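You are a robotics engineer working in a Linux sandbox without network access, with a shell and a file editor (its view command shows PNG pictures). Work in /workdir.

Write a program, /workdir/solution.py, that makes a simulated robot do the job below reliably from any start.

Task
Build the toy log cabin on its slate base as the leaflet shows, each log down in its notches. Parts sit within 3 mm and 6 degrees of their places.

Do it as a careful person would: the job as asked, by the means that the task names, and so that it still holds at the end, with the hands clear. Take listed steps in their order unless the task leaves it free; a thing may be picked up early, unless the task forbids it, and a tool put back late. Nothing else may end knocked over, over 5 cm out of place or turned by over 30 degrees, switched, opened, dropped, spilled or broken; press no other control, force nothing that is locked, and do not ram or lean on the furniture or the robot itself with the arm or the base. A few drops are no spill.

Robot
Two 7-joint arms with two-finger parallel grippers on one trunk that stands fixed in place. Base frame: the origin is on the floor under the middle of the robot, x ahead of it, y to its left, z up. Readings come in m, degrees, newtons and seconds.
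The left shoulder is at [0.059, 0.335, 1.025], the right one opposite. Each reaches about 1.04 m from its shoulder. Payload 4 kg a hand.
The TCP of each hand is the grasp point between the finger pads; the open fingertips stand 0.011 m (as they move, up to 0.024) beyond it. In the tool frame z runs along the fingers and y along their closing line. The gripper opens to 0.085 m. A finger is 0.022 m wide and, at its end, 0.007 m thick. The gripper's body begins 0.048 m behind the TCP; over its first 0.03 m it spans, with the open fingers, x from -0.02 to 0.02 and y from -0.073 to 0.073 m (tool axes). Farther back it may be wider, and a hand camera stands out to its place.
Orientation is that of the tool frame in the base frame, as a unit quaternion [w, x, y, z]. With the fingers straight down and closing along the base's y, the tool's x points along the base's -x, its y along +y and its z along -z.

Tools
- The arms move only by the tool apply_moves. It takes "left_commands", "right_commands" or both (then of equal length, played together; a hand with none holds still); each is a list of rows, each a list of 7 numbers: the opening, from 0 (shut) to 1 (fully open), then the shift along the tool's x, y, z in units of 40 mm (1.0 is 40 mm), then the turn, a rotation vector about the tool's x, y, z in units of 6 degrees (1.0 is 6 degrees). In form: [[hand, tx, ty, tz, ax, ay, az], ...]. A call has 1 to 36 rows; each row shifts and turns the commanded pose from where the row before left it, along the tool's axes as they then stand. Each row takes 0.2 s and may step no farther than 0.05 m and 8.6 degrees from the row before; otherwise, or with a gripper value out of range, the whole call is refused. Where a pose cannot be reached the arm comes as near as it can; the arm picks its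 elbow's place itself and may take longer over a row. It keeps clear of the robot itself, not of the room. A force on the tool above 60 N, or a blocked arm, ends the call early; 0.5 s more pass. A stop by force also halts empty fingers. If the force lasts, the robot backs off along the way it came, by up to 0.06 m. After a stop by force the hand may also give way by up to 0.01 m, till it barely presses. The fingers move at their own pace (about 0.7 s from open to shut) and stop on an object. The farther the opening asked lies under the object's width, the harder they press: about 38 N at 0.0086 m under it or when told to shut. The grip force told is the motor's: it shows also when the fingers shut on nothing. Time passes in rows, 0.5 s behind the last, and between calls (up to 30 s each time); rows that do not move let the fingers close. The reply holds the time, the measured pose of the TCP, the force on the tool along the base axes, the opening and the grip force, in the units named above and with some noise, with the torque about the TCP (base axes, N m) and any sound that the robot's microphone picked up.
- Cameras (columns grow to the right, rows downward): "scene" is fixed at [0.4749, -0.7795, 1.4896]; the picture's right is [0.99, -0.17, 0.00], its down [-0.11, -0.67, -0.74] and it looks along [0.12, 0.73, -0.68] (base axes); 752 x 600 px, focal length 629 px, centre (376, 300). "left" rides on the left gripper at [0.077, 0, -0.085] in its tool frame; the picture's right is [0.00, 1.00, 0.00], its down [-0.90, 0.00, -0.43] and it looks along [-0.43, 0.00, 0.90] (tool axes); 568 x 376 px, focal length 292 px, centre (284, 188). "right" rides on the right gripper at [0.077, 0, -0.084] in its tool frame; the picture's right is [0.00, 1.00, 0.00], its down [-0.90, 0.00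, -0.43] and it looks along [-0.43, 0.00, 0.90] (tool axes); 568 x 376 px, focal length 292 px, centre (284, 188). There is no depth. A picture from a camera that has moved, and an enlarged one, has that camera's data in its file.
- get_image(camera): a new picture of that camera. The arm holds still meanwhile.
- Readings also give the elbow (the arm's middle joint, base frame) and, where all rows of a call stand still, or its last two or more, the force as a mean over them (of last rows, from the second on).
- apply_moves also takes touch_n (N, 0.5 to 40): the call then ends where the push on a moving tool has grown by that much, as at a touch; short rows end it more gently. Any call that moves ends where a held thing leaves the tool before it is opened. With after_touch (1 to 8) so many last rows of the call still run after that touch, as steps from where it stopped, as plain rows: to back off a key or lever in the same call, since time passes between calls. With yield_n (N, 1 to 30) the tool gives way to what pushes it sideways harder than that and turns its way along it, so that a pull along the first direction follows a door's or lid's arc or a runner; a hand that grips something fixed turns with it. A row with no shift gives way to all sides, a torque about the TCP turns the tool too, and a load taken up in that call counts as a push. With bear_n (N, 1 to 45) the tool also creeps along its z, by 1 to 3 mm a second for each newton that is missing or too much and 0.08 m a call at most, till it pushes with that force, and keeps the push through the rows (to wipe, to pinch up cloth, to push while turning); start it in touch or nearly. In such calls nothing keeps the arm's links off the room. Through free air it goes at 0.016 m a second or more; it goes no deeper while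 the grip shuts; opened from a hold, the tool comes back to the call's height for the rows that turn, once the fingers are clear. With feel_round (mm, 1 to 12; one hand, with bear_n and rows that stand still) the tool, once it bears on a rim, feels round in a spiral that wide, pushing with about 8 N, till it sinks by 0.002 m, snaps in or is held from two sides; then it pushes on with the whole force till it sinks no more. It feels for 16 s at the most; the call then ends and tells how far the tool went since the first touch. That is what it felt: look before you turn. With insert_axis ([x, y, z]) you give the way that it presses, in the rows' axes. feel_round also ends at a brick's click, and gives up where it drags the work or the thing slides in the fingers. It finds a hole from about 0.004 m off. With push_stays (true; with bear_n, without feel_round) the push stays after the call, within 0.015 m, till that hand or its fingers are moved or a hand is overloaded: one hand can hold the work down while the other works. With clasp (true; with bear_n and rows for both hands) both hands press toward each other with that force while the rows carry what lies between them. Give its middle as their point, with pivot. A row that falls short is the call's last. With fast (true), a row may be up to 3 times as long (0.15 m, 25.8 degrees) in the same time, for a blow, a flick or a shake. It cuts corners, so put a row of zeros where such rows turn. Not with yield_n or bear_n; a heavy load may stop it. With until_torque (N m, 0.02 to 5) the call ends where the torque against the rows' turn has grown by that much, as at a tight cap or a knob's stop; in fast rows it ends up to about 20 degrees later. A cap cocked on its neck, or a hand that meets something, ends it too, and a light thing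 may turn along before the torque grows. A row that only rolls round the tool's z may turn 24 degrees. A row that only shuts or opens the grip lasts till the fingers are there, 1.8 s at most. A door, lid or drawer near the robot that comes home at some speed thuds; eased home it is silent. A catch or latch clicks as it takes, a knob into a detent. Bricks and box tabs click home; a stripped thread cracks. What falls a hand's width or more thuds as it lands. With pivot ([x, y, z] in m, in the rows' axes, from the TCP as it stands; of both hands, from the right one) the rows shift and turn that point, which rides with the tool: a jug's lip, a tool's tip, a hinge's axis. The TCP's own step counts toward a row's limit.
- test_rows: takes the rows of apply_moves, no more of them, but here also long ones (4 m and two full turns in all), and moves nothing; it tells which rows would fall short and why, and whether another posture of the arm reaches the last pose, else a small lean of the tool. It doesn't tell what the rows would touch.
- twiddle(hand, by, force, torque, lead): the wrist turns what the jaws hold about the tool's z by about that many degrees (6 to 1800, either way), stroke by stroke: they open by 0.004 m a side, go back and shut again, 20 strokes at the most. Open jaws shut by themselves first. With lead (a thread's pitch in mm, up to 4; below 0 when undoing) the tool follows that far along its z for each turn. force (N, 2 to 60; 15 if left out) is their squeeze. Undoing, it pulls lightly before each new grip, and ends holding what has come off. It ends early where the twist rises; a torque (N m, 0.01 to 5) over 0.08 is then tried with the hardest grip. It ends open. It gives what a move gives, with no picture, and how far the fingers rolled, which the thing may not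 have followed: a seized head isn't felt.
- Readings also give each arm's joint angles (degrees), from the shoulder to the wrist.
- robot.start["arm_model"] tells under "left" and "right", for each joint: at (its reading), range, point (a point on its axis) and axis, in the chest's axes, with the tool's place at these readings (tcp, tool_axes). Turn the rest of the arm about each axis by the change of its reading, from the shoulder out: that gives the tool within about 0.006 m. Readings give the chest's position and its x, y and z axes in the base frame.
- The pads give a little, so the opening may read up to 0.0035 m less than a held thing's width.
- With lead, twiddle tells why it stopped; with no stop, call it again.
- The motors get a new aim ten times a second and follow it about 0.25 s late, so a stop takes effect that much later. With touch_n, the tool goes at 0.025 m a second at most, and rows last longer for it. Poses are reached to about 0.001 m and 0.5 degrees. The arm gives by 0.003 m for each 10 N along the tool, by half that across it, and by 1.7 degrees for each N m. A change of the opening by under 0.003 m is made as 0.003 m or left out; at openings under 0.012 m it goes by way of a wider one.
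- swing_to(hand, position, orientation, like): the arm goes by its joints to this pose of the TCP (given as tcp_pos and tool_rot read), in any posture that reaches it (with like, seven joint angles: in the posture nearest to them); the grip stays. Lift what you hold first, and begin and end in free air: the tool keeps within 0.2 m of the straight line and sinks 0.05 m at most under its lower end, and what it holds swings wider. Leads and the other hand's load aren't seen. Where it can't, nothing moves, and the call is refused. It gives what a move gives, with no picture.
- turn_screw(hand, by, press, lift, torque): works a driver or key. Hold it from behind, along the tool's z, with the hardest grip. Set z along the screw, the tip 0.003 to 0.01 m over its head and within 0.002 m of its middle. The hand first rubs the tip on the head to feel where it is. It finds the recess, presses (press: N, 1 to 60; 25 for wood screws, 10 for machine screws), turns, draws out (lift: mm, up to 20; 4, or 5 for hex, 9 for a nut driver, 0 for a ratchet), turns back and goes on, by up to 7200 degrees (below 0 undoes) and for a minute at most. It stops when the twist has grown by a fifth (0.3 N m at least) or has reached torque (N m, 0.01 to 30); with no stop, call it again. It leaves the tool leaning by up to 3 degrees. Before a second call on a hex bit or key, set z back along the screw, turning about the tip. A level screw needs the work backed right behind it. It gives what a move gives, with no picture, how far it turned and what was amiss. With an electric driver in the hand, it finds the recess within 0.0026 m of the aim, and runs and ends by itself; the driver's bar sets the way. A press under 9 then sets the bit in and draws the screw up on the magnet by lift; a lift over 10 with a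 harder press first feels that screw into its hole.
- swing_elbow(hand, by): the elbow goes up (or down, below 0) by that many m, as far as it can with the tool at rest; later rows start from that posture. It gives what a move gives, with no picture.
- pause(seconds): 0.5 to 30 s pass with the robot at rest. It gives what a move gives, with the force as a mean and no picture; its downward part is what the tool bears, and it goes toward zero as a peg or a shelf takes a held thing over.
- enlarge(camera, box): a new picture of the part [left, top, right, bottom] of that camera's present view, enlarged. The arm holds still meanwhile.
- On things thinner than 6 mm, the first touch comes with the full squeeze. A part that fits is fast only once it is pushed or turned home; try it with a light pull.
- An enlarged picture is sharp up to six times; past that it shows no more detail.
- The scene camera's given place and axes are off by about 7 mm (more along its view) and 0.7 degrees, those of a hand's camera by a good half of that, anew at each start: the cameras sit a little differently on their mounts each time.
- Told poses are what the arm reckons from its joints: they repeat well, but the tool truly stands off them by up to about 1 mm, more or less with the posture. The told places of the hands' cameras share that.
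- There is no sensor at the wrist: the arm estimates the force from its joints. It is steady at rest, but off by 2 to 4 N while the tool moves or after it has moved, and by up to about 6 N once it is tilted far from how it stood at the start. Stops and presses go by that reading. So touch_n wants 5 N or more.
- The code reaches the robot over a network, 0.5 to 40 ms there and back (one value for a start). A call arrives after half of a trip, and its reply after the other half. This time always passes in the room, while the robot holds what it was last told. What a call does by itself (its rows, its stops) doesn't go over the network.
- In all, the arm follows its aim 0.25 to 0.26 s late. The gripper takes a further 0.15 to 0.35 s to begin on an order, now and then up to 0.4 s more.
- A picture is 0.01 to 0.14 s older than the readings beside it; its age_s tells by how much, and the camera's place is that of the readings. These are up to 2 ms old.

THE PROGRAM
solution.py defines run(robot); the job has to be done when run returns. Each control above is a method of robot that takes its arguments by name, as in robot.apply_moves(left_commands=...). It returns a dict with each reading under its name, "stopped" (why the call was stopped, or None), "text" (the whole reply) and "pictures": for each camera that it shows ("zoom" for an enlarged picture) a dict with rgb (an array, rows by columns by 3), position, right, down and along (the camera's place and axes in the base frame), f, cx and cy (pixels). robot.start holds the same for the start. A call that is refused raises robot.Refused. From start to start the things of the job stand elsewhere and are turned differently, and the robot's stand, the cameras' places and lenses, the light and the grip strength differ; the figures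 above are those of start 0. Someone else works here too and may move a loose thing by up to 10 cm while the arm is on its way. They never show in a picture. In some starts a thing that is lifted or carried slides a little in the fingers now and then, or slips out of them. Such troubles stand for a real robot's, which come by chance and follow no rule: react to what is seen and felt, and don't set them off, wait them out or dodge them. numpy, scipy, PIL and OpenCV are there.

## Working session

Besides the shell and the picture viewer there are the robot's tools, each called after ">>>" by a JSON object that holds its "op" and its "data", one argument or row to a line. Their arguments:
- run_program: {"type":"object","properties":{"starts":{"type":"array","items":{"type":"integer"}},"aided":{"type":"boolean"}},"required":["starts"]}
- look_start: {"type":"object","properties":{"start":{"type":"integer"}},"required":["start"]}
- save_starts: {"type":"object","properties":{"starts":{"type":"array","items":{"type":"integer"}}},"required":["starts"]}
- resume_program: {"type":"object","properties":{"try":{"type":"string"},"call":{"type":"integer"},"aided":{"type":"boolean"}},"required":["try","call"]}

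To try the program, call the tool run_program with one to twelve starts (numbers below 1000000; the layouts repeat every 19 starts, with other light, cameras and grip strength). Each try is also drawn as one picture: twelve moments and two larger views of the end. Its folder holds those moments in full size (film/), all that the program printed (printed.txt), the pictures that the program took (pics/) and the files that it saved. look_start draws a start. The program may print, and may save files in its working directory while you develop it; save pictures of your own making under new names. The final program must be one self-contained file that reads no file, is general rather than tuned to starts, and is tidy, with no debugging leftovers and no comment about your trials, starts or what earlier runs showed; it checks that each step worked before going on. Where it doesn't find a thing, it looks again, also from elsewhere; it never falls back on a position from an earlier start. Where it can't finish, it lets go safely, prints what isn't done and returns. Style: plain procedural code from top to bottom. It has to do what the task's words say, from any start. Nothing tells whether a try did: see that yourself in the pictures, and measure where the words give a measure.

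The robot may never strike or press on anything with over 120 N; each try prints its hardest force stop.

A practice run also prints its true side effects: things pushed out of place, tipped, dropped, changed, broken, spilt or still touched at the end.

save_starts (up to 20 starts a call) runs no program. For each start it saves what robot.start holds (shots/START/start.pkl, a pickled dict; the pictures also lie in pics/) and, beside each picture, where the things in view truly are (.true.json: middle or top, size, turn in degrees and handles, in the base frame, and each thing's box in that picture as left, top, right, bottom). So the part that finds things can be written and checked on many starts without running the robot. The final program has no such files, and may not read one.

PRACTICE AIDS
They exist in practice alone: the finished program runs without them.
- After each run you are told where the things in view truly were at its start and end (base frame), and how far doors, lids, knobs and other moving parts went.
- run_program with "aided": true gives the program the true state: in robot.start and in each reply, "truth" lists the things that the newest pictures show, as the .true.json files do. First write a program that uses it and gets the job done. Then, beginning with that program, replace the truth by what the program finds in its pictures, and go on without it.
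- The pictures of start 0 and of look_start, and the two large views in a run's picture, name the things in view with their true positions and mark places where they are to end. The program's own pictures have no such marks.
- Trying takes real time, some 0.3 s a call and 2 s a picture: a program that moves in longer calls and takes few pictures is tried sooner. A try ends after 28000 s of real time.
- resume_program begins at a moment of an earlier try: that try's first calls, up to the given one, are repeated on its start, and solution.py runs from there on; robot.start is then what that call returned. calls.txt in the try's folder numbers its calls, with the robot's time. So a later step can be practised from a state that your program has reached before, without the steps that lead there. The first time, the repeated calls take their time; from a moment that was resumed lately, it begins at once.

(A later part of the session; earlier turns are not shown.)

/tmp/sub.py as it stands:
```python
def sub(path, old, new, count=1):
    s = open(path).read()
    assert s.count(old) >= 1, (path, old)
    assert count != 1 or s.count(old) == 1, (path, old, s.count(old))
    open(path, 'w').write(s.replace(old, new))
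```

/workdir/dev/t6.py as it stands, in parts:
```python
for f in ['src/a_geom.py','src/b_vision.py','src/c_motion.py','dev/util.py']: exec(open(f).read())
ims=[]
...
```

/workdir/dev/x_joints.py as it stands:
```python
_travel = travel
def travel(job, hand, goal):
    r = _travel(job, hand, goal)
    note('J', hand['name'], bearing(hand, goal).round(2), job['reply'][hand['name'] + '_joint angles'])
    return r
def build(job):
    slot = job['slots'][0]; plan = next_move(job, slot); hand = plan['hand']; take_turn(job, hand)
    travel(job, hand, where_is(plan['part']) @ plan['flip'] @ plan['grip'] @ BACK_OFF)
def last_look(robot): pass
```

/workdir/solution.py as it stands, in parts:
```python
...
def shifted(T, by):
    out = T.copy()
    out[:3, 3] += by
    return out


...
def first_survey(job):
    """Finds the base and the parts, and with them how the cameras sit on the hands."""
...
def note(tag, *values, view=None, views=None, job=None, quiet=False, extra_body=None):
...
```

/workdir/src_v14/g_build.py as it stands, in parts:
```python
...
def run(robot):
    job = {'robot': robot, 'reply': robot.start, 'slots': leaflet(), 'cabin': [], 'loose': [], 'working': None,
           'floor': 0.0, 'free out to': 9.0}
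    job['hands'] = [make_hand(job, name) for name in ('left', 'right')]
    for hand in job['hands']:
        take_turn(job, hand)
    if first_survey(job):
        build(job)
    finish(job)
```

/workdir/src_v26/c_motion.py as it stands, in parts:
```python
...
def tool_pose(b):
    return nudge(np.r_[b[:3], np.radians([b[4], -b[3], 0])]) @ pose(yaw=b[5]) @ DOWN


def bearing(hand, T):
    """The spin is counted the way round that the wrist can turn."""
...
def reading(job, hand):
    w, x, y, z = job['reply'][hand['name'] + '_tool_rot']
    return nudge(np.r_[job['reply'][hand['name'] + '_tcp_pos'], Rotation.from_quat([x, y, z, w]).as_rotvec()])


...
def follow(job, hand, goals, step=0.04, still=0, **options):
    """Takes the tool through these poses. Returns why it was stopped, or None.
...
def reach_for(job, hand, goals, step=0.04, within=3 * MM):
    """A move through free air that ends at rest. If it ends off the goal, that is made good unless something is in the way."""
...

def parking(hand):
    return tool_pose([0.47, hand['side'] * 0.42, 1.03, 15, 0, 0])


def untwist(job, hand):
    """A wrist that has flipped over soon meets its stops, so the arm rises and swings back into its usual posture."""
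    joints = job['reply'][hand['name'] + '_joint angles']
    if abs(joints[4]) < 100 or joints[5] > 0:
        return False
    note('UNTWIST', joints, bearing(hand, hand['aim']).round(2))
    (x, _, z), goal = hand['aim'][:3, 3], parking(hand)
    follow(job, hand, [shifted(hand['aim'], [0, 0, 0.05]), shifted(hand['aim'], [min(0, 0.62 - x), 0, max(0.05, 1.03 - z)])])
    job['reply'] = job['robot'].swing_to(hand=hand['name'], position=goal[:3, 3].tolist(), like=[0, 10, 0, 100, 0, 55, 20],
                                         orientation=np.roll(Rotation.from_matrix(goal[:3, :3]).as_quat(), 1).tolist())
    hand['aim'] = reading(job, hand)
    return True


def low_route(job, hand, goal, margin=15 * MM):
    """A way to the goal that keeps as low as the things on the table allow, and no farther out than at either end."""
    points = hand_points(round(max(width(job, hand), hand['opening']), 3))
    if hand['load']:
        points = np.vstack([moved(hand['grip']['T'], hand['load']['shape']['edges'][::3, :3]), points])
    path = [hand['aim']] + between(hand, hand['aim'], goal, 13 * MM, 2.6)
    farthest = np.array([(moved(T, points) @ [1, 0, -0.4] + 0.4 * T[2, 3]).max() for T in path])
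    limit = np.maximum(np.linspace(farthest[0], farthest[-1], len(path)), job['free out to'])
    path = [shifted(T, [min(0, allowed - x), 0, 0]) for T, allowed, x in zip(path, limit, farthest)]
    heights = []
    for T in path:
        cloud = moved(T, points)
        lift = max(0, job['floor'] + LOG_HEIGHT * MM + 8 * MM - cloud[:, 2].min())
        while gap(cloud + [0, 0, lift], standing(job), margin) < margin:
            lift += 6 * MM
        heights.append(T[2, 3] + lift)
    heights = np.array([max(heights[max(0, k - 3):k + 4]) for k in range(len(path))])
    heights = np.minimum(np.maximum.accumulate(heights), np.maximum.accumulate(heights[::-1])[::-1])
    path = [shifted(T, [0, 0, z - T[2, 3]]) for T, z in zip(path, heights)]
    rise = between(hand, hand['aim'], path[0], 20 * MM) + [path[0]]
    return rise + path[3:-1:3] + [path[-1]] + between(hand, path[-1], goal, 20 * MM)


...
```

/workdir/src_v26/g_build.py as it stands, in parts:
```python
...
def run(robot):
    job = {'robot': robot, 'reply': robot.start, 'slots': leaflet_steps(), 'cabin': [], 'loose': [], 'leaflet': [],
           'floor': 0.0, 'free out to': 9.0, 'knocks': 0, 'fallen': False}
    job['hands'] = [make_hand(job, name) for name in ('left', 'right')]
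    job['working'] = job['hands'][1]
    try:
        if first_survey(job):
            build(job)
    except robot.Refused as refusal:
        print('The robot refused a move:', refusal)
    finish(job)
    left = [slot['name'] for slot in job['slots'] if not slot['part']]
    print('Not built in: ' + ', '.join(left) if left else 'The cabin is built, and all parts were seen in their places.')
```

```bash
cd /workdir; cat src/a_geom.py src/b_vision.py
```

```text
"""Builds the toy log cabin on its slate base, course by course as the leaflet shows.

Parts are found by colour and then measured by fitting their solid models to the edges in the hand
cameras' pictures. Every part is measured again in the hand just above its place, set down by touch and
checked by eye. Lengths are in metres and angles in degrees unless a name says otherwise.
"""
import functools
import itertools

import cv2
import numpy as np
from scipy.ndimage import binary_opening, gaussian_filter, label
from scipy.spatial import ConvexHull
from scipy.spatial.transform import Rotation

MM = 0.001


# ---------------------------------------------------------------- poses

def pose(x=0.0, y=0.0, z=0.0, yaw=0.0, pitch=0.0, roll=0.0):
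    T = np.eye(4)
    T[:3, :3] = Rotation.from_euler('ZYX', [yaw, pitch, roll], degrees=True).as_matrix()
    T[:3, 3] = x, y, z
    return T


def nudge(step):
    """The pose for a shift and a rotation vector (radians)."""
    T = np.eye(4)
    T[:3, :3] = Rotation.from_rotvec(step[3:]).as_matrix()
    T[:3, 3] = step[:3]
    return T


def offset(A, B):
    """B as seen from A: a shift and a rotation vector (radians)."""
    D = inv(A) @ B
    return np.r_[D[:3, 3], Rotation.from_matrix(D[:3, :3]).as_rotvec()]


def inv(T):
    out = np.eye(4)
    out[:3, :3] = T[:3, :3].T
    out[:3, 3] = -T[:3, :3].T @ T[:3, 3]
    return out


def moved(T, points):
    return points @ T[:3, :3].T + T[:3, 3]


def shifted(T, by):
    out = T.copy()
    out[:3, 3] += by
    return out


def heading(T):
    return np.degrees(np.arctan2(T[1, 0], T[0, 0]))


def close(A, B, distance, angle):
    change = offset(A, B)
    return np.linalg.norm(change[:3]) < distance and np.degrees(np.linalg.norm(change[3:])) < angle


def spread(x, y, z, about_x, about_y, about_z):
    """How far a pose may be off, from millimetres and degrees."""
    return np.r_[np.array([x, y, z]) * MM, np.radians([about_x, about_y, about_z])]


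# ---------------------------------------------------------------- solid models (given in millimetres)

def solid(points, paint):
    points = np.array(points, float) * MM
    planes = []
    for plane in ConvexHull(points).equations:
        if not any(plane[:3] @ other[:3] > 1 - 1e-8 for other in planes):
            planes.append(plane)
    return {'points': points, 'planes': np.array(planes), 'paint': paint}


def block(xs, ys, zs, paint):
    return solid(list(itertools.product(xs, ys, zs)), paint)


def shape(solids, spacing=3.5 * MM):
    """A thing made of convex solids, with points along its edges."""
    rows = []
    for piece in solids:
        points, planes = piece['points'], piece['planes']
        on = np.abs(points @ planes[:, :3].T + planes[:, 3]) < 1e-7
        for i, j in itertools.combinations(range(len(planes)), 2):
            ends = points[on[:, i] & on[:, j]]
            if len(ends) < 2 or piece['paint'] == 'blind':
                continue
            a = ends[np.argmax(np.linalg.norm(ends - ends[0], axis=1))]
            b = ends[np.argmax(np.linalg.norm(ends - a, axis=1))]
            length = np.linalg.norm(b - a)
            count = max(1, int(length / spacing))
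            for t in (np.arange(count) + 0.5) / count:
                rows.append(np.r_[a + t * (b - a), (b - a) / length, planes[i, :3], planes[j, :3]])
    return {'solids': solids, 'edges': np.array(rows).reshape(-1, 12),
            'points': np.vstack([piece['points'] for piece in solids])}


def distances(points, solids):
    """How far each point lies outside these solids; below zero inside."""
    return np.min([(points @ piece['planes'][:, :3].T + piece['planes'][:, 3]).max(1) for piece in solids], axis=0)


LOG_RADIUS, LOG_HEIGHT, NOTCH = 13.6, 24.0, 28.0
WALL_X, WALL_Y = 65.0, 45.0
SLATE, RIDGE, SLOPE = 16.0, 57.0, 28.0


def log_solids(length, notches, x=0.0, across=False, lowest=-LOG_HEIGHT / 2):
    def section(top):
        limit = np.arcsin(top / LOG_RADIUS)
        angles = np.linspace(-limit, limit, 8 if top > LOG_HEIGHT / 3 else 4)
        return [(side * LOG_RADIUS * np.cos(a), max(lowest, LOG_RADIUS * np.sin(a))) for a in angles for side in (-1, 1)]

    cuts = [-length / 2] + [n + side * NOTCH / 2 for n in notches for side in (-1, 1)] + [length / 2]
    solids = []
    for k in range(len(cuts) - 1):
        outline = section(LOG_HEIGHT / 4 if k % 2 else LOG_HEIGHT / 2)
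        solids.append(solid([(x + w, c, z) if across else (c, w, z) for c in cuts[k:k + 2] for w, z in outline], 'log'))
    return solids


def base_solids():
    """The origin is on top of the slate under the cabin's middle; x points to the chimney, y to the back."""
    solids = [block((-114.5, 144.5), (-94.5, 94.5), (-SLATE, 0), 'slate'), block((126, 131), (-26, 26), (0, 7), 'stone')]
    for side in (-1, 1):
        solids.append(block((80, 131), (side * 26, side * 31), (0, 7), 'stone'))
        solids += log_solids(154, (-WALL_Y, WALL_Y), side * WALL_X, True, 0.0)
    return solids


def gable_solids():
    def plank(outline):
        return solid([(x, y, z) for x, z in outline for y in (-13.2, 13.2)], 'gable')

    c, s = np.cos(np.radians(SLOPE)), np.sin(np.radians(SLOPE))
    solids = [plank([(0, RIDGE)] + list(itertools.product((-77, 77), (6, RIDGE - 77 * s / c)))),
              plank(itertools.product((-31, 31), (0, 6))), block((-8, 8), (-13.4, 13.4), (20, 38), 'black')]
    for side in (-1, 1):
        solids.append(plank(itertools.product((side * 59, side * 77), (0, 6))))
        solids.append(plank([(side * (a * c + h * s), RIDGE - a * s + h * c) for a in (80, 87.5) for h in (0, 6)]))
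    return solids


def roof_solids():
    ribs = [block((-33.4, 33.4), (y - 6, y + 6), (4, 15.5), 'roof') for y in (-70, 0, 70)]
    return [block((-39.5, 39.5), (-88, 88), (0, 4), 'roof')] + ribs


def chimney_solids():
    return [block((-22.3, 22.3), (-25, 25), (0, 50), 'stone'), block((-3.2, 22.3), (-15, 15), (50, 142), 'stone'),
            block((2, 17), (-9, 9), (142, 142.2), 'black')]


def leaflet_solids():
    """The sheet leans back on its stand. The origin is the middle of its lower edge."""
    return [solid([(x, y, z) for x, z in ((-3, 0), (150, 265), (190, 0)) for y in (-215, 215)], 'blind')]


SHAPES = {'base': shape(base_solids()), 'gable': shape(gable_solids()), 'roof': shape(roof_solids()),
          'chimney': shape(chimney_solids()), 'leaflet': shape(leaflet_solids()), 'stub log': shape(log_solids(64, (0,))),
          'long log': shape(log_solids(194, (-WALL_X, WALL_X))), 'short log': shape(log_solids(154, (-WALL_Y, WALL_Y)))}


def likenesses(kind):
    """The turns that leave a part looking the same."""
    yaws, rolls = (0,) if kind == 'chimney' else (0, 180), (0, 180) if 'log' in kind else (0,)
    return [pose(yaw=yaw, roll=roll) for yaw in yaws for roll in rolls]


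FULL_OPENING = 0.085


def fingertip(opening):
    """How far the fingertips stand beyond the TCP: they swing forward as they close."""
    return np.sqrt(0.057 ** 2 - (opening / 2 - 0.0057) ** 2) - 0.0327


def finger_shape(opening):
    """The pads with their plates; the knuckles behind them only hide things."""
    tip, half = fingertip(opening) / MM, opening / 2 / MM
    outline = [(side * x, tip + z) for side in (-1, 1) for x, z in ((10.9, -37.3), (10.9, -4), (9.7, -1.2), (6.9, 0))]
    solids = []
    for side in (-1, 1):
        for depths, paint in (((0.15, 1.65), 'pad'), ((1.65, 6.9), 'plate')):
            solids.append(solid([(x, side * (half + y), z) for x, z in outline for y in depths], paint))
        solids.append(block((-6, 6), (side * (half + 7), side * (half + 13)), (tip - 40, tip - 11), 'blind'))
        knuckle = ((half + 1, tip - 39), (half + 32, tip - 42), (5, -75), (50, -85))
        solids.append(solid([(x, side * y, z) for x in (-19, 19) for y, z in knuckle], 'blind'))
    return shape(solids, 2 * MM)


@functools.cache
def hand_points(opening):
    """Points all over the fingers, the gripper's body, its camera and the wrist, in the tool's frame."""
    tip, half = fingertip(opening) / MM, opening / 2 / MM
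    boxes = [((-22, 22), (-48, 48), (-95, -70)), ((-42, 42), (-42, 42), (-250, -90)), ((62, 98), (-15, 15), (-114, -76)),
             ((40, 85), (-45, 45), (-190, -125)), ((-60, -38), (-14, 14), (-135, -86))]
    boxes += [((-20, 20), (side * half, side * (half + 31)), (-75, tip - 40)) for side in (-1, 1)]
    fingers = finger_shape(opening)
    points = [fingers['points'], fingers['edges'][::2, :3]]
    for box in boxes:
        grid = np.stack(np.meshgrid(*[np.linspace(a, b, int(abs(b - a) / 16) + 2) for a, b in box]), -1).reshape(-1, 3)
        points.append(grid[((grid == grid.min(0)) | (grid == grid.max(0))).any(1)] * MM)
    return np.vstack(points)


# ---------------------------------------------------------------- fitting models to pictures
#
# A link is one adjustable pose. A body is a shape at the end of a chain of links, and a view is a picture
# taken from the end of such a chain.

def link(T):
    return {'T': T.copy()}


def whole(chain):
    T = np.eye(4)
    for part in chain:
        T = T @ part['T']
    return T


def make_body(kind, T):
    return {'kind': kind, 'shape': SHAPES[kind], 'chain': [link(T)]}


def where_is(body):
    return whole(body['chain'])


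def without(bodies, body):
    return [other for other in bodies if other is not body]


def gap(points, bodies, enough=0.03):
    """The least distance from these points to the bodies, up to a limit."""
    least = enough
    for body in bodies:
        local, corners = moved(inv(where_is(body)), points), body['shape']['points']
        near = local[((local > corners.min(0) - least) & (local < corners.max(0) + least)).all(1)]
        if len(near):
            least = min(least, distances(near, body['shape']['solids']).min())
        if least <= 0:
            break
    return least


def camera_pose(picture):
    T = np.eye(4)
    T[:3, :3] = Rotation.from_matrix(np.c_[picture['right'], picture['down'], picture['along']]).as_matrix()
    T[:3, 3] = picture['position']
    return T


def make_view(picture, chain, riders=()):
    """The tones are brightness, red against green and yellow against blue. Riders are the hand and its load."""
    rgb = cv2.GaussianBlur(np.asarray(picture['rgb'], np.float32), (0, 0), 0.6)
    r, g, b = rgb.transpose(2, 0, 1)
    return {'rgb': rgb, 'tones': np.dstack([(r + g + b) / 3, r - g, (r + g) / 2 - b]).astype(np.float32), 'chain': chain,
            'f': picture['f'], 'centre': np.array([picture['cx'], picture['cy']]) - 0.5,
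            'size': np.array(rgb.shape[1::-1]), 'riders': list(riders)}


def pixels(view, seen):
    return view['centre'] + view['f'] * seen[..., :2] / np.maximum(seen[..., 2:], 0.01)


def tones_at(view, where):
    flat = where.reshape(-1, 2).astype(np.float32)
    grid = np.resize(flat, (-(-len(flat) // 1024) * 1024, 2)).reshape(-1, 1024, 2)
    values = cv2.remap(view['tones'], grid, None, cv2.INTER_LINEAR, borderMode=cv2.BORDER_REPLICATE)
    return values.reshape(-1, 3)[:len(flat)].reshape(*where.shape[:-1], 3)


def cast(view, bodies, where):
    """What the models put at these pixels: depth, surface normal, paint and the body's number."""
    rays = np.c_[(where - view['centre']) / view['f'], np.ones(len(where))]
    depth, normal = np.full(len(rays), 9.0), np.zeros((len(rays), 3))
    paint, owner = np.full(len(rays), 'table', 'U6'), np.full(len(rays), -1)
    to_camera = inv(whole(view['chain']))
    for number, body in enumerate(bodies):
        T = to_camera @ whole(body['chain'])
        eye = inv(T)[:3, 3]
        for piece in body['shape']['solids']:
            corners = pixels(view, moved(T, piece['points']))
            near = np.flatnonzero(((where >= corners.min(0)) & (where <= corners.max(0))).all(1))
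            if not len(near):
                continue
            normals = piece['planes'][:, :3] @ T[:3, :3].T
            rate = rays[near] @ normals.T
            reach = -(piece['planes'][:, :3] @ eye + piece['planes'][:, 3]) / np.where(np.abs(rate) < 1e-12, 1e-12, rate)
            enters = np.where(rate < 0, reach, -9.0)
            first = enters.max(1)
            hit = (first <= np.where(rate < 0, 9.0, reach).min(1)) & (first > 0) & (first < depth[near])
            near = near[hit]
            depth[near], normal[near] = first[hit], normals[enters[hit].argmax(1)]
            paint[near], owner[near] = piece['paint'], number
    return depth, normal, paint, owner


def outline(view, bodies, wanted):
    """The points on the wanted bodies' edges that should show as edges in this view."""
    bodies = bodies + view['riders']
    to_camera = inv(whole(view['chain']))
    rows = [np.zeros((0, 10))]
    for number, body in enumerate(bodies):
        if not any(body is other for other in wanted):
            continue
        T, edges = to_camera @ whole(body['chain']), body['shape']['edges']
        seen = moved(T, edges[:, :3])
        faces = [(edges[:, k:k + 3] @ T[:3, :3].T * seen).sum(1) < 0 for k in (6, 9)]
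        sharp = (edges[:, 6:9] * edges[:, 9:12]).sum(1) < 0.75
        at = pixels(view, seen)
        keep = ((faces[0] != faces[1]) | (faces[0] & sharp)) & (seen[:, 2] > 0.03)
        keep &= ((at > 3) & (at < view['size'] - 4)).all(1)
        along = pixels(view, seen + 1e-4 * edges[:, 3:6] @ T[:3, :3].T) - at
        length = np.linalg.norm(along, axis=1)
        keep &= length > 0.25e-4 * view['f'] / np.maximum(seen[:, 2], 1e-3)
        across = np.c_[-along[:, 1], along[:, 0]] / np.maximum(length, 1e-9)[:, None]
        rows.append(np.c_[np.full(len(at), number), edges[:, :3], at, across, seen[:, 2], np.zeros(len(at))][keep])
    rows = np.vstack(rows)
    at, across = rows[:, 4:6], rows[:, 6:8]
    hits = cast(view, bodies, np.vstack([at, at + 1.3 * across, at - 1.3 * across, at + 4 * across, at - 4 * across]))
    depth, normal, paint, _ = [part.reshape(5, len(at), *part.shape[1:]) for part in hits]
    rows[:, 9] = paint[1] != paint[2]
    differs = (paint[1] != paint[2]) | ((normal[1] * normal[2]).sum(1) < 0.75) | (np.abs(depth[1] - depth[2]) > 5 * MM)
    hidden = (depth[0] < rows[:, 8] - 0.4 * MM) | ((paint == 'blind') & (depth < rows[:, 8])).any(0)
    rows = rows[differs & ~hidden]
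    return {'view': view, 'bodies': bodies, 'owner': rows[:, 0].astype(int), 'local': rows[:, 1:4], 'at': rows[:, 4:6],
            'across': rows[:, 6:8], 'coloured': rows[:, 9] > 0}


def scan(marks, reach):
    """Adds how strong an edge the picture has across each mark, every half pixel, and the strongest peaks."""
    steps = np.arange(-reach - 1, reach + 1.01, 0.5)
    across = marks['across'][:, None, None]
    along = across[..., ::-1] * [1, -1]
    where = marks['at'][:, None, None] + steps[None, :, None, None] * across + np.arange(-2, 3)[None, None, :, None] * along
    tones = tones_at(marks['view'], where).mean(2) if len(where) else np.zeros((0, len(steps), 3))
    weights = np.where(marks['coloured'][:, None, None], [0.7, 2.0, 1.4], [1.0, 1.0, 0.7])
    strength = np.linalg.norm((tones[:, 2:] - tones[:, :-2]) * weights, axis=2)
    left, middle, right = strength[:, :-2], strength[:, 1:-1], strength[:, 2:]
    contrast = middle / (tones[:, 2:-2, 0] + 15)
    peaks = np.where((middle > left) & (middle >= right), contrast, 0.0)
    place = steps[2:-2] + 0.25 * np.clip((right - left) / np.maximum(2 * middle - left - right, 1e-9), -1, 1)
    best = np.argsort(-peaks, axis=1)[:, :5]
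    marks.update(steps=steps[2:-2], strength=clearness(contrast), peak_at=np.take_along_axis(place, best, 1),
                 peak=clearness(np.take_along_axis(peaks, best, 1)))
    return marks


def clearness(strength):
    return strength ** 2 / (strength ** 2 + 0.09 ** 2)


def slopes(marks, links):
    """Where the marks now lie along their scan lines, and how that changes with each link."""
    view = marks['view']
    camera = whole(view['chain'])
    world = np.zeros((len(marks['at']), 3))
    numbers = np.unique(marks['owner'])
    for number in numbers:
        mine = marks['owner'] == number
        world[mine] = moved(whole(marks['bodies'][number]['chain']), marks['local'][mine])
    seen = moved(inv(camera), world)
    now = ((pixels(view, seen) - marks['at']) * marks['across']).sum(1)
    pull = np.c_[marks['across'], -(marks['across'] * seen[:, :2]).sum(1) / seen[:, 2]] * (view['f'] / seen[:, 2:])
    pull = pull @ camera[:3, :3].T
    J = np.zeros((len(world), 6 * len(links)))
    chains = [(view['chain'], np.ones(len(world), bool), -1)]
    chains += [(marks['bodies'][number]['chain'], marks['owner'] == number, 1) for number in numbers]
    for chain, mine, sign in chains:
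        for depth, part in enumerate(chain):
            for k in [k for k, other in enumerate(links) if other is part]:
                T = whole(chain[:depth + 1])
                J[mine, 6 * k:6 * k + 3] += sign * pull[mine] @ T[:3, :3]
                J[mine, 6 * k + 3:6 * k + 6] += sign * np.cross(world[mine] - T[:3, 3], pull[mine]) @ T[:3, :3]
    return now, J


def fit(views, bodies, wanted, free, reaches=(6, 3)):
    """Adjusts the free links, given as (link, expected pose, spread), till the models' edges meet the pictures'.

    Returns the spread that is left for each link."""
    links = [item[0] for item in free]
    stiffness = 1 / np.maximum(np.concatenate([item[2] for item in free]), 1e-7) ** 2
    H = np.diag(stiffness)
    for reach in reaches:
        scans = [scan(outline(view, bodies, wanted), reach) for view in views]
        for width in np.geomspace(reach / 2, 0.7, 6):
            H = np.diag(stiffness)
            g = -stiffness * np.concatenate([offset(expected, part['T']) for part, expected, _ in free])
            for marks in scans:
                now, J = slopes(marks, links)
                miss = marks['peak_at'] - now[:, None]
                share = marks['peak'] ** 2 * np.exp(-0.5 * (miss / width) ** 2)
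                share /= share.sum(1, keepdims=True) + 0.15
                H += (J.T * share.sum(1)) @ J / 1.5 ** 2
                g += J.T @ (share * miss).sum(1) / 1.5 ** 2
            step = np.linalg.solve(H, g)
            for k, part in enumerate(links):
                part['T'] = part['T'] @ nudge(step[6 * k:6 * k + 6])
    return np.sqrt(np.diag(np.linalg.inv(H))).reshape(-1, 6)


def support(views, bodies, *wanted):
    """The share of the wanted bodies' edges that the pictures confirm, and the number of points looked at."""
    found = []
    for view in views:
        marks = scan(outline(view, bodies, wanted), 3)
        found.extend((marks['peak'] * (np.abs(marks['peak_at']) < 1.2)).max(1, initial=0) > 0.3)
    return (float(np.mean(found)) if found else 0.0), len(found)
```

```bash
cd /workdir; cat src/d_find.py; ls runs | tail -30; ls dev
```

```text
# ---------------------------------------------------------------- finding things on the table

PLAIN, PALE, WOOD, RED, GREY, BLUE, HIDDEN = range(7)
COLOUR_OF = {'log': WOOD, 'gable': WOOD, 'roof': RED, 'stone': GREY, 'slate': BLUE}
CELL = 2 * MM
GRID_X, GRID_Y = np.arange(0.44, 1.0, CELL), np.arange(-0.66, 0.66, CELL)
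MOUNT_LEEWAY = spread(3, 3, 7, 0.4, 0.4, 0.4)
LEVELS = np.array([2, 12, 22, 40, 90, 130]) * MM


def sort_colours(view, known=(), sought=None):
    """Sorts the pixels by how their hue differs from the commonest, which is the table's.

    Known things are left out. A gable that is sought shows in front of logs by its paler wood."""
    r, g, b = np.log(cv2.GaussianBlur(view['rgb'], (0, 0), 1.0) + 8).transpose(2, 0, 1)
    red, yellow = r - g, g - b
    colours = np.full(red.shape, PLAIN, np.uint8)
    rows = view['size'][1] * 2 // 3
    counts, reds, yellows = np.histogram2d(red[:rows].ravel(), yellow[:rows].ravel(), 100, [[-1, 1], [-1, 1]])
    counts = cv2.GaussianBlur(counts, (0, 0), 1.5) * (reds[:-1, None] < yellows[None, :-1] - 0.12)
    i, j = np.unravel_index(counts.argmax(), counts.shape)
    vividness = np.clip((yellows[j] - reds[i]) / 0.28, 0.6, 1.2)
    red, yellow = (red - reds[i] - 0.01) / vividness, yellow - yellows[j] - 0.01
    colours[red > 0.06] = PALE
    colours[(red > 0.09) & (yellow < -0.12 * red)] = GREY
    colours[(yellow < -0.09) & (yellow < -1.1 * red) & (yellow < 0.8 * red)] = BLUE
    colours[(red > 0.17) & (yellow > 0.0)] = WOOD
    colours[(red > 0.5) & (yellow < 0.11 * red)] = RED
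    table = np.median(g[:rows][colours[:rows] == PLAIN])
    colours[(colours == WOOD) & (r < table - 1.0)] = HIDDEN
    gable = (colours == WOOD) & (red < 0.46 + 0.19 * yellow) & (sought == 'gable')
    to_camera = inv(whole(view['chain']))
    for body in [*known, *view['riders']]:
        for piece in body['shape']['solids']:
            cover = np.zeros(colours.shape, np.uint8)
            corners = pixels(view, moved(to_camera @ where_is(body), piece['points']))
            cv2.fillConvexPoly(cover, cv2.convexHull(corners.round().astype(np.int32)), 1)
            if piece['paint'] in COLOUR_OF:
                cover &= (colours == COLOUR_OF[piece['paint']]) | (colours == PALE)
            else:
                cover = cv2.dilate(cover, np.ones((15, 15), np.uint8))
            colours[(cover > 0) & ~(gable & (piece['paint'] == 'log'))] = HIDDEN
    view['colours'] = colours


def colours_at(views, z, stride=1):
    """The colour that each view shows at each cell of a level grid at this height."""
    x, y = np.meshgrid(GRID_X[::stride], GRID_Y[::stride])
    points = np.dstack([x, y, np.full(x.shape, z)])
    seen = []
    for view in views:
        at = pixels(view, moved(inv(whole(view['chain'])), points)).astype(np.float32)
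        seen.append(cv2.remap(view['colours'], at, None, cv2.INTER_NEAREST, borderValue=HIDDEN))
    return np.array(seen)


def table_height(views):
    """The views agree best on where wood is at the height of the logs' middles."""
    heights, agreement = np.arange(0.6, 0.9, 4 * MM), []
    for z in heights:
        seen = colours_at(views, z, 3)
        wood, looks = (seen == WOOD).sum(0), (seen != HIDDEN).sum(0)
        agreement.append((wood * (wood - 1)).sum() / max(1, (wood * (looks - 1)).sum()))
    return heights[np.argmax(agreement)] - LOG_HEIGHT / 2 * MM


def evidence(views, floor):
    """For each level and colour, a map from 1 (all views show it there) to -1 (it is not there)."""
    maps = {}
    for level in LEVELS:
        seen = colours_at(views, floor + level)
        looks = (seen != HIDDEN).sum(0)
        for colour in (WOOD, RED, GREY, BLUE):
            maps[level, colour] = np.maximum((3 * (seen == colour).sum(0) - 2 * looks) / np.maximum(looks, 1), -1).astype(np.float32)
    return maps


def resting(kind, T=np.eye(4)):
    """The pose in which a part turned like this rests on a level floor, its middle over the origin."""
    points = moved(T, SHAPES[kind]['points'])
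    low, high = points.min(0), points.max(0)
    return shifted(T, -np.r_[(low + high)[:2] / 2, low[2]])


def likely_poses(maps, floor, kind, count):
    """Slides the part's level sections over the maps at every heading and returns the best poses."""
    rest = resting(kind)
    radius = np.linalg.norm(moved(rest, SHAPES[kind]['points'])[:, :2], axis=1).max()
    half = int(radius / CELL) + 6
    x, y = np.meshgrid(*[np.arange(-half, half + 1) * CELL] * 2)
    stencils, total = {}, 0
    for level, colour in maps:
        solids = [piece for piece in SHAPES[kind]['solids'] if COLOUR_OF.get(piece['paint']) == colour]
        points = moved(inv(rest), np.c_[x.ravel(), y.ravel(), np.full(x.size, level)])
        inside = (distances(points, solids) < 0.1 * MM).reshape(x.shape).astype(np.float32) if solids else 0 * x
        if inside.any():
            ring = cv2.dilate(inside, np.ones((9, 9))) - cv2.dilate(inside, np.ones((3, 3)))
            stencils[level, colour] = inside - 0.5 * ring * inside.sum() / ring.sum()
            total += 1.5 * inside.sum()
    turn = 360 if kind in ('base', 'chimney') else 180
    yaws = np.linspace(0, turn, int(np.radians(turn) * radius / (8 * MM)) + 1, endpoint=False)
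    best, best_yaw = np.full((len(GRID_Y), len(GRID_X)), -9.0), np.zeros((len(GRID_Y), len(GRID_X)))
    for yaw in yaws:
        warp = cv2.getRotationMatrix2D((half, half), -yaw, 1)
        score = sum(cv2.filter2D(maps[key], -1, cv2.warpAffine(stencil, warp, x.shape)) for key, stencil in stencils.items())
        best_yaw[score > best], best = yaw, np.maximum(best, score)
    rows, columns = np.nonzero((best == cv2.dilate(best, np.ones((11, 11)))) & (best > 0.3 * total))
    order = np.argsort(-best[rows, columns])[:count]
    return [pose(GRID_X[j], GRID_Y[i], floor, best_yaw[i, j]) @ rest for i, j in zip(rows[order], columns[order])]


def showing(views, body, most=3):
    """The views that show the body nearest to their middles."""
    def off_centre(view):
        seen = moved(inv(whole(view['chain'])) @ where_is(body), body['shape']['points'].mean(0))
        return np.abs((pixels(view, seen) - view['centre'] * [1, 0.7]) / view['centre'] / [1, 0.7]).max()

    return [view for view in sorted(views, key=off_centre)[:most] if off_centre(view) < 1.2]


def slide_to_fit(views, others, body, reaches, leeway=spread(8, 8, 1.5, 0, 0, 8)):
    """Fits a body that lies about as it is thought to. Returns how well the pictures confirm it."""
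    fit(views, others + [body], [body], [(body['chain'][0], where_is(body), leeway)], reaches)
    return support(views, others + [body], body)[0]


def overlaps(body, others):
    pieces = [piece['points'] for piece in body['shape']['solids']]
    core = np.vstack([points + (points.mean(0) - points) * share for points in pieces for share in (0.45, 0.7, 0.9)])
    return gap(moved(where_is(body), core), others, 1 * MM) <= 0


def telling_share(kind):
    """The share of its edges that shows a part for sure. A log must show more, for it looks much the same when rolled."""
    return 0.78 if 'log' in kind else 0.65


def detect(views, maps, floor, known, kind, count, least):
    """Up to so many more things of this kind that lie flat, and whose edges the pictures confirm at least by that share."""
    found, tries = [], 0
    for T in likely_poses(maps, floor, kind, 60):
        body = make_body(kind, T)
        nearest = showing(views, body)
        if not nearest or overlaps(body, known + found):
            continue
        turns = (0, 180) if kind == 'base' else (0, 90, 180, 270) if kind == 'chimney' else (0,)
        guesses = [make_body(kind, T @ inv(resting(kind)) @ pose(yaw=turn) @ resting(kind)) for turn in turns]
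        shares = [slide_to_fit(nearest, known + found, guess, (7, 4, 2)) for guess in guesses]
        body, tries = guesses[np.argmax(shares)], tries + 1
        note('detect', kind, np.round(shares, 2), quiet=True)
        if max(shares) > least and not overlaps(body, known + found):
            found.append(body)
        if len(found) == count or tries > count + 8:
            break
    return found


def stray_poses(views, floor, known, kind, count):
    """The poses, of any height and turn, in which a part best covers a patch of colour that no known thing accounts for."""
    solids, corners, random = SHAPES[kind]['solids'], SHAPES[kind]['points'], np.random.default_rng(0)
    layers = [colours_at(views, floor + z * CELL, 2) for z in range(-4, 100, 2)]
    votes = np.array([2.0 * (seen == COLOUR_OF[solids[0]['paint']]).sum(0) - (seen != HIDDEN).sum(0) for seen in layers]).T
    votes[:, :, :2] = -len(views)
    origin = np.array([GRID_X[0], GRID_Y[0], floor - 4 * CELL])

    def cells(points):
        return tuple(np.clip(((points - origin) / (2 * CELL)).round().astype(int), 0, np.array(votes.shape) - 1).T)

    for body in known:
        points = random.uniform(body['shape']['points'].min(0), body['shape']['points'].max(0), (40000, 3))
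        votes[cells(moved(where_is(body), points[distances(points, body['shape']['solids']) < -2 * MM]))] = -3
    seeds = np.argwhere(votes > 1)
    if not len(seeds):
        return []
    votes = gaussian_filter(np.maximum(votes, -3), 0.8)
    votes[[0, -1]] = votes[:, [0, -1]] = 0
    points = random.uniform(corners.min(0) - 16 * MM, corners.max(0) + 16 * MM, (9000, 3))
    apart = distances(points, solids)
    inside, around = points[apart < 0][:160], points[(apart > 9 * MM) & (apart < 16 * MM)][:80]
    points, weights, middle = np.vstack([inside, around]), np.repeat([1 / 160, -0.5 / 80], [160, 80]), inside.mean(0)

    def scores(places, turns):
        return votes[cells(places[:, None] + (points - middle) @ turns.as_matrix().transpose(0, 2, 1))].T @ weights

    places = origin + 2 * CELL * seeds[random.integers(len(seeds), size=30000)]
    turns = Rotation.from_quat(random.normal(size=(len(places), 4)))
    best = np.argsort(-scores(places, turns))[:400]
    places, turns = places[best], turns[best].as_quat()
    score = scores(places, Rotation.from_quat(turns))
    for size in np.geomspace(1, 0.06, 150):
        trial = Rotation.from_rotvec(random.normal(0, 0.2 * size, places.shape)) * Rotation.from_quat(turns)
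        spots = places + random.normal(0, 12 * MM * size, places.shape)
        gain = scores(spots, trial) - score
        places[gain > 0], turns[gain > 0], score = spots[gain > 0], trial.as_quat()[gain > 0], score + np.maximum(gain, 0)
    found = []
    for k in np.argsort(-score)[:(score > 0.5 * score.max()).sum()]:
        T = nudge(np.r_[places[k], Rotation.from_quat(turns[k]).as_rotvec()]) @ pose(*-middle)
        if 'log' in kind:
            T = pose(*T[:3, 3], heading(T), -np.degrees(np.arcsin(T[2, 0])))
        if not any(close(T @ turn, other, 12 * MM, 15) for other in found for turn in likenesses(kind)):
            found.append(T)
    return found[:count]


def tumble_to_fit(views, others, body):
    """Fits a body that may lie any way, from several starts. Returns how well the pictures confirm it.

    A roof panel's bare outline fits either way up, so that counts for less than a fit that shows its ribs."""
    rolls, shifts = [pose(roll=roll) for roll in range(0, 180, 30)], [pose(x=x * MM) for x in (-24, -12, 12, 24)]
    turns = {'chimney': [pose(x=5 * MM, yaw=yaw) @ pose(x=-5 * MM) for yaw in range(0, 360, 45)],
             'roof': [pose(), pose(z=4 * MM, roll=180)]}.get(body['kind'], [pose()])
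    best, share = where_is(body), 0.0
    for changes in (rolls, shifts, rolls) if 'log' in body['kind'] else (turns, [pose()]):
        for start in [best @ change for change in changes] if share < 0.9 else []:
            body['chain'] = [link(start)]
            fit(views, others + [body], [body], [(body['chain'][0], start, spread(8, 6, 6, 12, 6, 6))], (12, 7, 4, 2))
            now = support(views, others + [body], body)[0] - 0.15 * (body['kind'] == 'roof' and where_is(body)[2, 2] < 0)
            if now > share:
                best, share = where_is(body), now
    body['chain'] = [link(best)]
    return share


def proves_rolled(views, others, body):
    """A log looks much the same when it rests on its side, so one that is not quite confirmed is tried at other turns."""
    share, twin = support(views, others + [body], body)[0], make_body(body['kind'], where_is(body))
    if 'log' not in body['kind'] or not 0.5 < share < 0.93 or tumble_to_fit(views, others, twin) < max(share + 0.04, 0.85):
        return False
    if any(close(where_is(body) @ turn, where_is(twin), 0.03, 24) for turn in likenesses(body['kind'])):
        return False
    note('STRAY rolled', body['kind'], '%.2f' % share, fmt(offset(where_is(body), where_is(twin))))
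    body['chain'] = twin['chain']
    return True


def calibrate_on_fingers(hand, views):
    """Finds how the camera sits on the hand from where the fingers show, starting from ever farther guesses."""
    fingers, free, results = [view['riders'][0] for view in views], [(hand['mount'], hand['told'], MOUNT_LEEWAY)], []
    for steps in sorted(itertools.product(range(-4, 5), range(-4, 5), range(-3, 4)), key=np.linalg.norm)[:400]:
        hand['mount']['T'] = hand['told'] @ pose(*np.multiply(steps, [3, 3, 7]) * MM)
        fit(views, [], fingers, free, (14, 7, 3))
        results.append((support(views, [], *fingers)[0], hand['mount']['T']))
        if results[-1][0] > 0.9:
            break
    note('fingers', len(results), '%.2f' % max(result[0] for result in results), quiet=True)
    hand['mount']['T'] = max(results, key=lambda result: result[0])[1]
031_start6
031_start8
031_start9
032_start1
033_start5
034_start6
035_start6
036_start0
036_start11
036_start13
036_start15
036_start17
036_start2
036_start4
036_start7
037_start11
038_start62
038_start63
038_start64
038_start65
038_start66
038_start67
038_start68
038_start69
038_start70
038_start71
038_start72
038_start73
039_start62
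039_start71
a.txt
b.txt
brief.sh
drop.sh
hues.pkl
l0.png
l00.png
l01.png
l02.png
l03.png
l04.png
l05.png
l06.png
l07.png
l08.png
l09.png
l1.png
l10.png
l11.png
l2.png
l3.png
l4.png
l5.png
lib0.py
lib1.py
load.py
m.png
m2.png
m3.png
mkexp.py
mont.py
replay.py
resume.py
sub.py
t1.py
t10.py
t11.py
t2.py
t20.py
t21.py
t22.py
t23.py
t24.py
t25.py
t26.py
t27.py
t28.py
t29.py
t3.py
t30.py
t31.py
t32.py
t33.py
t34.py
t35.py
t35.txt
t36.py
t37.py
t38.py
t39.py
t4.py
t40.py
t41.py
t42.py
t43.py
t44.py
t45.py
t46.py
t47.py
t48.py
t49.py
t5.py
t6.py
t7.py
t8.py
t9.py
util.py
wood.pkl
x1.py
x2.py
x3.py
x4.py
x_after.py
x_chim.py
x_drop.py
x_joints.py
x_lay.py
x_stage.py
x_tmp.py
x_told.py
z_dev.py
```

```bash
cd /workdir; grep " J " runs/039_start62/notes.txt; echo; grep " J " runs/039_start71/notes.txt; python3 - <<'E'
import pickle,numpy as np,glob
np.set_printoptions(precision=3,suppress=True,linewidth=200)
s=pickle.load(open(sorted(glob.glob('shots/*/start.pkl'))[0],'rb'))
m=s['arm_model']['left']
for k,v in m.items(): print(k, v)
for f in sorted(glob.glob('shots/*/start.pkl'))[:70:4]:
    s=pickle.load(open(f,'rb'))
    print(f.split('/')[1], s['left_tcp_pos'], s['left_joint angles'], s['right_tcp_pos'], s['right_joint angles'], s['chest position'])
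E
```

```text
   0 J right [ 0.47 -0.42  1.03 15.   -0.   -0.  ] [-22.9, 7.0, -8.3, 104.3, -3.5, 54.3, 16.4] 
   0 J left [ 0.55  0.12  0.99 25.   -0.    0.  ] [168.2, -27.4, 122.9, 101.1, 50.3, 52.5, -66.7] 
   0 J left [ 0.74  0.12  0.99 25.   -0.    0.  ] [175.4, -50.4, 123.5, 63.0, 58.6, 67.3, -48.4] 
   0 J left [ 0.74  0.38  0.99 25.   -0.    0.  ] [142.7, -49.3, 114.9, 72.9, 54.7, 60.8, -27.1] 
   0 J left [ 0.55  0.38  0.99 25.   -0.    0.  ] [113.9, -29.9, 100.4, 110.8, 47.1, 45.1, -34.5] 
   0 J left [ 0.47  0.42  1.03 15.   -0.    0.  ] [98.7, -29.4, 86.8, 106.3, 36.0, 63.3, -21.7] 
   0 J right [ 0.54 -0.12  0.99 25.   -0.   -0.  ] [20.4, 19.7, -13.6, 99.6, 26.7, 42.7, -49.4] 
   0 J right [ 0.73 -0.12  0.99 25.   -0.   -0.  ] [14.0, 42.2, -15.0, 61.4, 24.0, 55.9, -33.1] 
   0 J right [ 0.73 -0.38  0.99 25.   -0.   -0.  ] [-17.2, 38.0, -22.4, 71.1, 17.0, 48.8, -6.4] 
   0 J right [ 0.54 -0.38  0.99 25.   -0.   -0.  ] [-32.2, 14.7, -29.4, 108.6, 9.2, 33.8, -1.5] 
   0 J right [  0.66  -0.     0.89  25.    15.   -60.  ] [25.1, 41.1, -4.6, 83.3, 3.9, 26.7, -90.9] 
   0 J right [ 0.65  0.05  0.91 20.   20.   90.  ] [7.0, 51.8, -46.5, 74.1, 44.9, 41.8, 30.5] 
   0 J right [ 0.47 -0.42  1.03 15.   -0.   -0.  ] [-50.6, 9.9, -41.0, 103.6, 4.7, 54.4, 8.3] 
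   0 J left [  0.66   0.14   0.9   25.   -15.    60.  ] [165.0, -41.7, 138.8, 95.4, 39.8, 26.6, -103.7] 
   0 J left [  0.65   0.09   0.91  20.   -20.   -90.  ] [156.9, -60.2, 103.5, 89.6, 68.3, 51.5, 26.4] 
   0 J left [ 0.75  0.21  0.83 10.16  7.75 -1.65] [175.2, -66.8, 130.1, 52.3, 58.7, 73.2, -35.2] 
   0 J left [ 0.47  0.42  1.03 15.   -0.    0.  ] [98.1, -26.1, 90.1, 106.1, 31.4, 61.2, -17.3] 

   0 J right [ 0.47 -0.42  1.03 15.   -0.   -0.  ] [-11.8, 6.7, 4.1, 104.5, -5.3, 54.7, 18.4] 
   0 J left [ 0.55  0.12  0.99 25.   -0.    0.  ] [167.2, -28.5, 120.6, 100.7, 51.6, 54.2, -67.1] 
   0 J left [ 0.74  0.12  0.99 25.   -0.    0.  ] [175.2, -50.7, 122.8, 62.9, 59.3, 67.6, -48.3] 
   0 J left [ 0.74  0.38  0.99 25.   -0.    0.  ] [142.5, -49.5, 114.4, 72.9, 55.4, 61.1, -27.1] 
   0 J left [ 0.55  0.38  0.99 25.   -0.    0.  ] [114.1, -30.3, 100.1, 110.6, 47.9, 45.6, -34.9] 
   0 J left [ 0.47  0.42  1.03 15.   -0.    0.  ] [99.0, -30.0, 86.6, 106.1, 36.4, 63.9, -22.0] 
   0 J right [ 0.55 -0.12  0.99 25.   -0.   -0.  ] [27.4, 19.3, -4.0, 99.3, 21.0, 41.7, -44.3] 
   0 J right [ 0.74 -0.12  0.99 25.   -0.   -0.  ] [18.3, 41.6, -5.4, 61.2, 15.4, 54.7, -28.1] 
   0 J right [ 0.74 -0.38  0.99 25.   -0.   -0.  ] [-11.8, 36.8, -11.8, 70.9, 7.3, 48.0, 0.1] 
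   0 J right [ 0.55 -0.38  0.99 25.   -0.   -0.  ] [-20.9, 13.4, -15.5, 108.5, 1.3, 33.7, 5.6] 
   0 J right [  0.66  -0.     0.89  25.    15.   -60.  ] [29.5, 40.7, 2.3, 83.9, -6.8, 26.6, -82.7] 
   0 J right [ 0.65  0.06  0.91 20.   20.   90.  ] [10.7, 48.8, -38.7, 75.4, 36.5, 38.1, 34.4] 
   0 J right [ 0.47 -0.42  1.03 15.   -0.   -0.  ] [-39.0, 7.9, -26.4, 104.2, -0.1, 53.9, 13.2] 
   0 J left [  0.66   0.15   0.9   25.   -15.    60.  ] [164.4, -41.0, 138.7, 96.8, 40.2, 26.1, -104.2] 
   0 J left [  0.65   0.09   0.91  20.   -20.   -90.  ] [156.1, -59.9, 102.9, 90.7, 68.2, 51.5, 25.8] 
   0 J left [ 0.74  0.23  0.82 20.   -0.32 -0.91] [163.9, -60.7, 128.8, 75.4, 63.5, 51.4, -46.7] 
   0 J left [ 0.47  0.42  1.03 15.   -0.    0.  ] [98.3, -27.3, 88.9, 106.2, 33.1, 61.9, -18.7] 
at [-7.12, 15.1, -38.87, 86.69, 9.49, 81.57, 147.82]
range [[-175.0, 175.0], [-126.0, 126.0], [-175.0, 175.0], [2.0, 145.0], [-175.0, 175.0], [-117.0, 117.0], [-175.0, 175.0]]
point [[0.06, 0.33, -0.1284], [0.0593, 0.3353, 0.0], [0.1129, 0.3485, 0.2031], [0.1641, 0.3498, 0.4073], [0.3354, 0.2346, 0.3777], [0.424, 0.1787, 0.3622], [0.4238, 0.1785, 0.1947]]
axis [[0.0, 0.0, -1.0], [-0.1239, 0.9923, 0.0], [0.2585, 0.0323, 0.9655], [0.5047, 0.8477, -0.1634], [0.8373, -0.5267, -0.1468], [0.5325, 0.8465, -0.0003], [-0.0003, -0.0002, -1.0]]
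slides [False, False, False, False, False, False, False]
tcp [0.4238, 0.1785, 0.0527]
tool_axes [[-1.0, -0.0002, 0.0003], [-0.0002, 1.0, -0.0002], [-0.0003, -0.0002, -1.0]]
0 [0.4237, 0.1784, 1.0777] [-7.1, 15.1, -38.9, 86.7, 9.5, 81.6, 147.8] [0.4436, -0.122, 1.0468] [4.7, 21.5, -34.5, 83.8, 12.3, 78.5, 140.2] [0.0001, -0.0002, 1.0248]
1001 [0.4364, 0.1463, 1.0702] [8.4, 16.7, -23.9, 83.8, 6.8, 80.9, 147.5] [0.5011, -0.2103, 0.9954] [-16.0, 30.7, -49.6, 86.4, 23.7, 73.8, 143.8] [-0.0001, 0.0, 1.0249]
1005 [0.4269, 0.1709, 1.0881] [2.7, 14.0, -27.0, 84.3, 6.3, 83.3, 150.3] [0.4367, -0.1446, 1.0739] [-2.0, 19.3, -40.0, 82.7, 12.4, 82.5, 142.0] [-0.0002, 0.0, 1.0249]
1009 [0.5112, 0.1845, 1.018] [-8.4, 30.0, -43.3, 80.1, 20.6, 77.8, 144.7] [0.4419, -0.1264, 1.066] [2.5, 21.0, -37.3, 81.5, 12.6, 81.8, 140.3] [-0.0, -0.0001, 1.0247]
1013 [0.4794, 0.2558, 1.0786] [-7.2, 17.5, -23.9, 81.3, 7.1, 82.7, 163.5] [0.4417, -0.1268, 1.0727] [1.6, 21.0, -38.7, 80.6, 13.0, 83.0, 140.0] [0.0, -0.0002, 1.0249]
1017 [0.4684, 0.2752, 1.0137] [-32.7, 27.0, -60.2, 92.2, 24.0, 75.1, 148.9] [0.5046, -0.202, 1.036] [-14.6, 29.6, -50.3, 80.0, 22.6, 80.6, 144.4] [0.0, -0.0, 1.0247]
1021 [0.4201, 0.1872, 1.0861] [-1.8, 12.5, -29.5, 86.7, 6.2, 82.5, 152.1] [0.5072, -0.1957, 1.032] [-13.5, 30.4, -50.3, 79.6, 23.3, 80.6, 143.2] [-0.0002, 0.0001, 1.0246]
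1025 [0.4877, 0.2397, 0.9956] [-15.5, 25.1, -39.9, 90.4, 16.6, 70.5, 152.7] [0.4386, -0.1385, 1.088] [4.3, 18.2, -31.8, 79.8, 9.5, 84.7, 144.3] [0.0001, 0.0, 1.0249]
1029 [0.4125, 0.2034, 1.0773] [-33.8, 27.9, -82.7, 89.4, 27.8, 87.2, 130.4] [0.501, -0.2105, 1.0341] [-20.9, 33.1, -61.8, 81.2, 29.1, 82.6, 139.4] [-0.0001, 0.0002, 1.0248]
1033 [0.5124, 0.1808, 1.0442] [-0.6, 26.5, -30.4, 76.2, 13.2, 80.8, 150.7] [0.4373, -0.1417, 1.0567] [-0.3, 19.6, -37.7, 85.0, 12.0, 79.4, 142.0] [-0.0001, 0.0002, 1.0248]
1037 [0.4997, 0.2135, 0.9807] [-10.5, 28.1, -38.6, 88.6, 18.3, 69.7, 148.8] [0.4889, -0.2379, 1.0372] [-26.9, 31.2, -64.1, 84.3, 28.1, 81.9, 142.0] [0.0, 0.0, 1.0249]
1041 [0.43, 0.1627, 1.0846] [4.2, 15.0, -26.8, 83.6, 6.8, 83.1, 149.2] [0.435, -0.1504, 1.0605] [-3.6, 19.2, -40.8, 85.5, 12.6, 79.9, 142.2] [0.0, -0.0, 1.0247]
1045 [0.4321, 0.1574, 1.0597] [-0.7, 17.3, -34.6, 86.8, 9.9, 79.0, 145.5] [0.4902, -0.235, 1.0669] [-27.1, 31.8, -68.0, 79.5, 29.3, 87.7, 141.2] [-0.0001, 0.0, 1.0249]
1049 [0.5142, 0.2932, 1.0395] [-34.2, 37.0, -71.1, 80.5, 34.8, 86.5, 145.0] [0.4209, -0.1855, 1.0811] [-13.3, 15.6, -46.1, 86.9, 11.3, 82.3, 146.7] [-0.0, 0.0001, 1.0246]
1053 [0.4194, 0.1901, 1.0858] [-3.7, 12.4, -31.4, 87.1, 6.5, 82.2, 152.1] [0.5045, -0.2016, 1.0378] [-15.1, 30.1, -51.9, 79.6, 23.5, 81.4, 143.6] [-0.0, 0.0002, 1.0249]
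1057 [0.4149, 0.1998, 1.0877] [-9.9, 12.1, -37.4, 87.9, 7.4, 82.5, 152.1] [0.4407, -0.1326, 1.0838] [4.1, 19.2, -33.5, 79.6, 10.5, 84.3, 142.7] [0.0001, 0.0, 1.025]
12 [0.5071, 0.1957, 1.0254] [-6.8, 27.2, -37.1, 80.7, 16.4, 77.5, 149.2] [0.4396, -0.1355, 1.0416] [1.1, 20.7, -36.9, 86.4, 12.5, 77.1, 141.0] [-0.0, 0.0, 1.0249]
16 [0.4757, 0.2624, 1.0182] [-7.4, 18.7, -22.4, 90.8, 7.4, 72.0, 163.7] [0.4938, -0.2283, 1.0481] [-25.6, 32.9, -66.7, 81.2, 30.0, 85.1, 139.8] [-0.0001, -0.0, 1.0248]
```

```bash
cd /workdir; grep -h " survey " runs/03[68]_*/notes.txt | awk '{print $NF}' | sort -n | sed -n '1p;$p'
python3 - <<'E'
exec(open('dev/sub.py').read())
old=open('src/c_motion.py').read()
a=old.index('def parking(hand):'); b=old.index('def low_route')
new='''def parking(hand):
    return tool_pose([0.55, hand['side'] * 0.46, 1.04, 8, 0, 0])


def swing_home(job, hand):
    """Takes the hand from high over the table to its parking place, and the arm into its usual posture."""
    goal = parking(hand)
    try:
        job['reply'] = job['robot'].swing_to(hand=hand['name'], position=goal[:3, 3].tolist(), like=[0, 20, 0, 90, 0, 60, 0],
                                             orientation=np.roll(Rotation.from_matrix(goal[:3, :3]).as_quat(), 1).tolist())
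        hand['aim'] = reading(job, hand)
    except job['robot'].Refused:
        note('REFUSED swing')
        reach_for(job, hand, [goal])


def untwist(job, hand):
    """A shoulder or wrist that has flipped over soon meets its stops, so the hand rises and the arm swings back."""
    joints = job['reply'][hand['name'] + '_joint angles']
    if not any(abs(joints[k]) > 100 and joints[k + 1] < 0 for k in (0, 4)):
        return False
    note('UNTWIST', joints, bearing(hand, hand['aim']).round(2))
    x, _, z = hand['aim'][:3, 3]
    follow(job, hand, [shifted(hand['aim'], [0, 0, 0.05]), shifted(hand['aim'], [min(0, 0.62 - x), 0, max(0.05, 1.04 - z)])])
    swing_home(job, hand)
    return True


'''
open('src/c_motion.py','w').write(old[:a]+new+old[b:])
sub('src/g_build.py', """    try:
        if first_survey(job):""", """    try:
        for hand in job['hands']:
            swing_home(job, hand)
        if first_survey(job):""")
E
./build.sh; cat dev/x_joints.py >> solution.py
```

```text
0.739
0.7409
1708 solution.py
```

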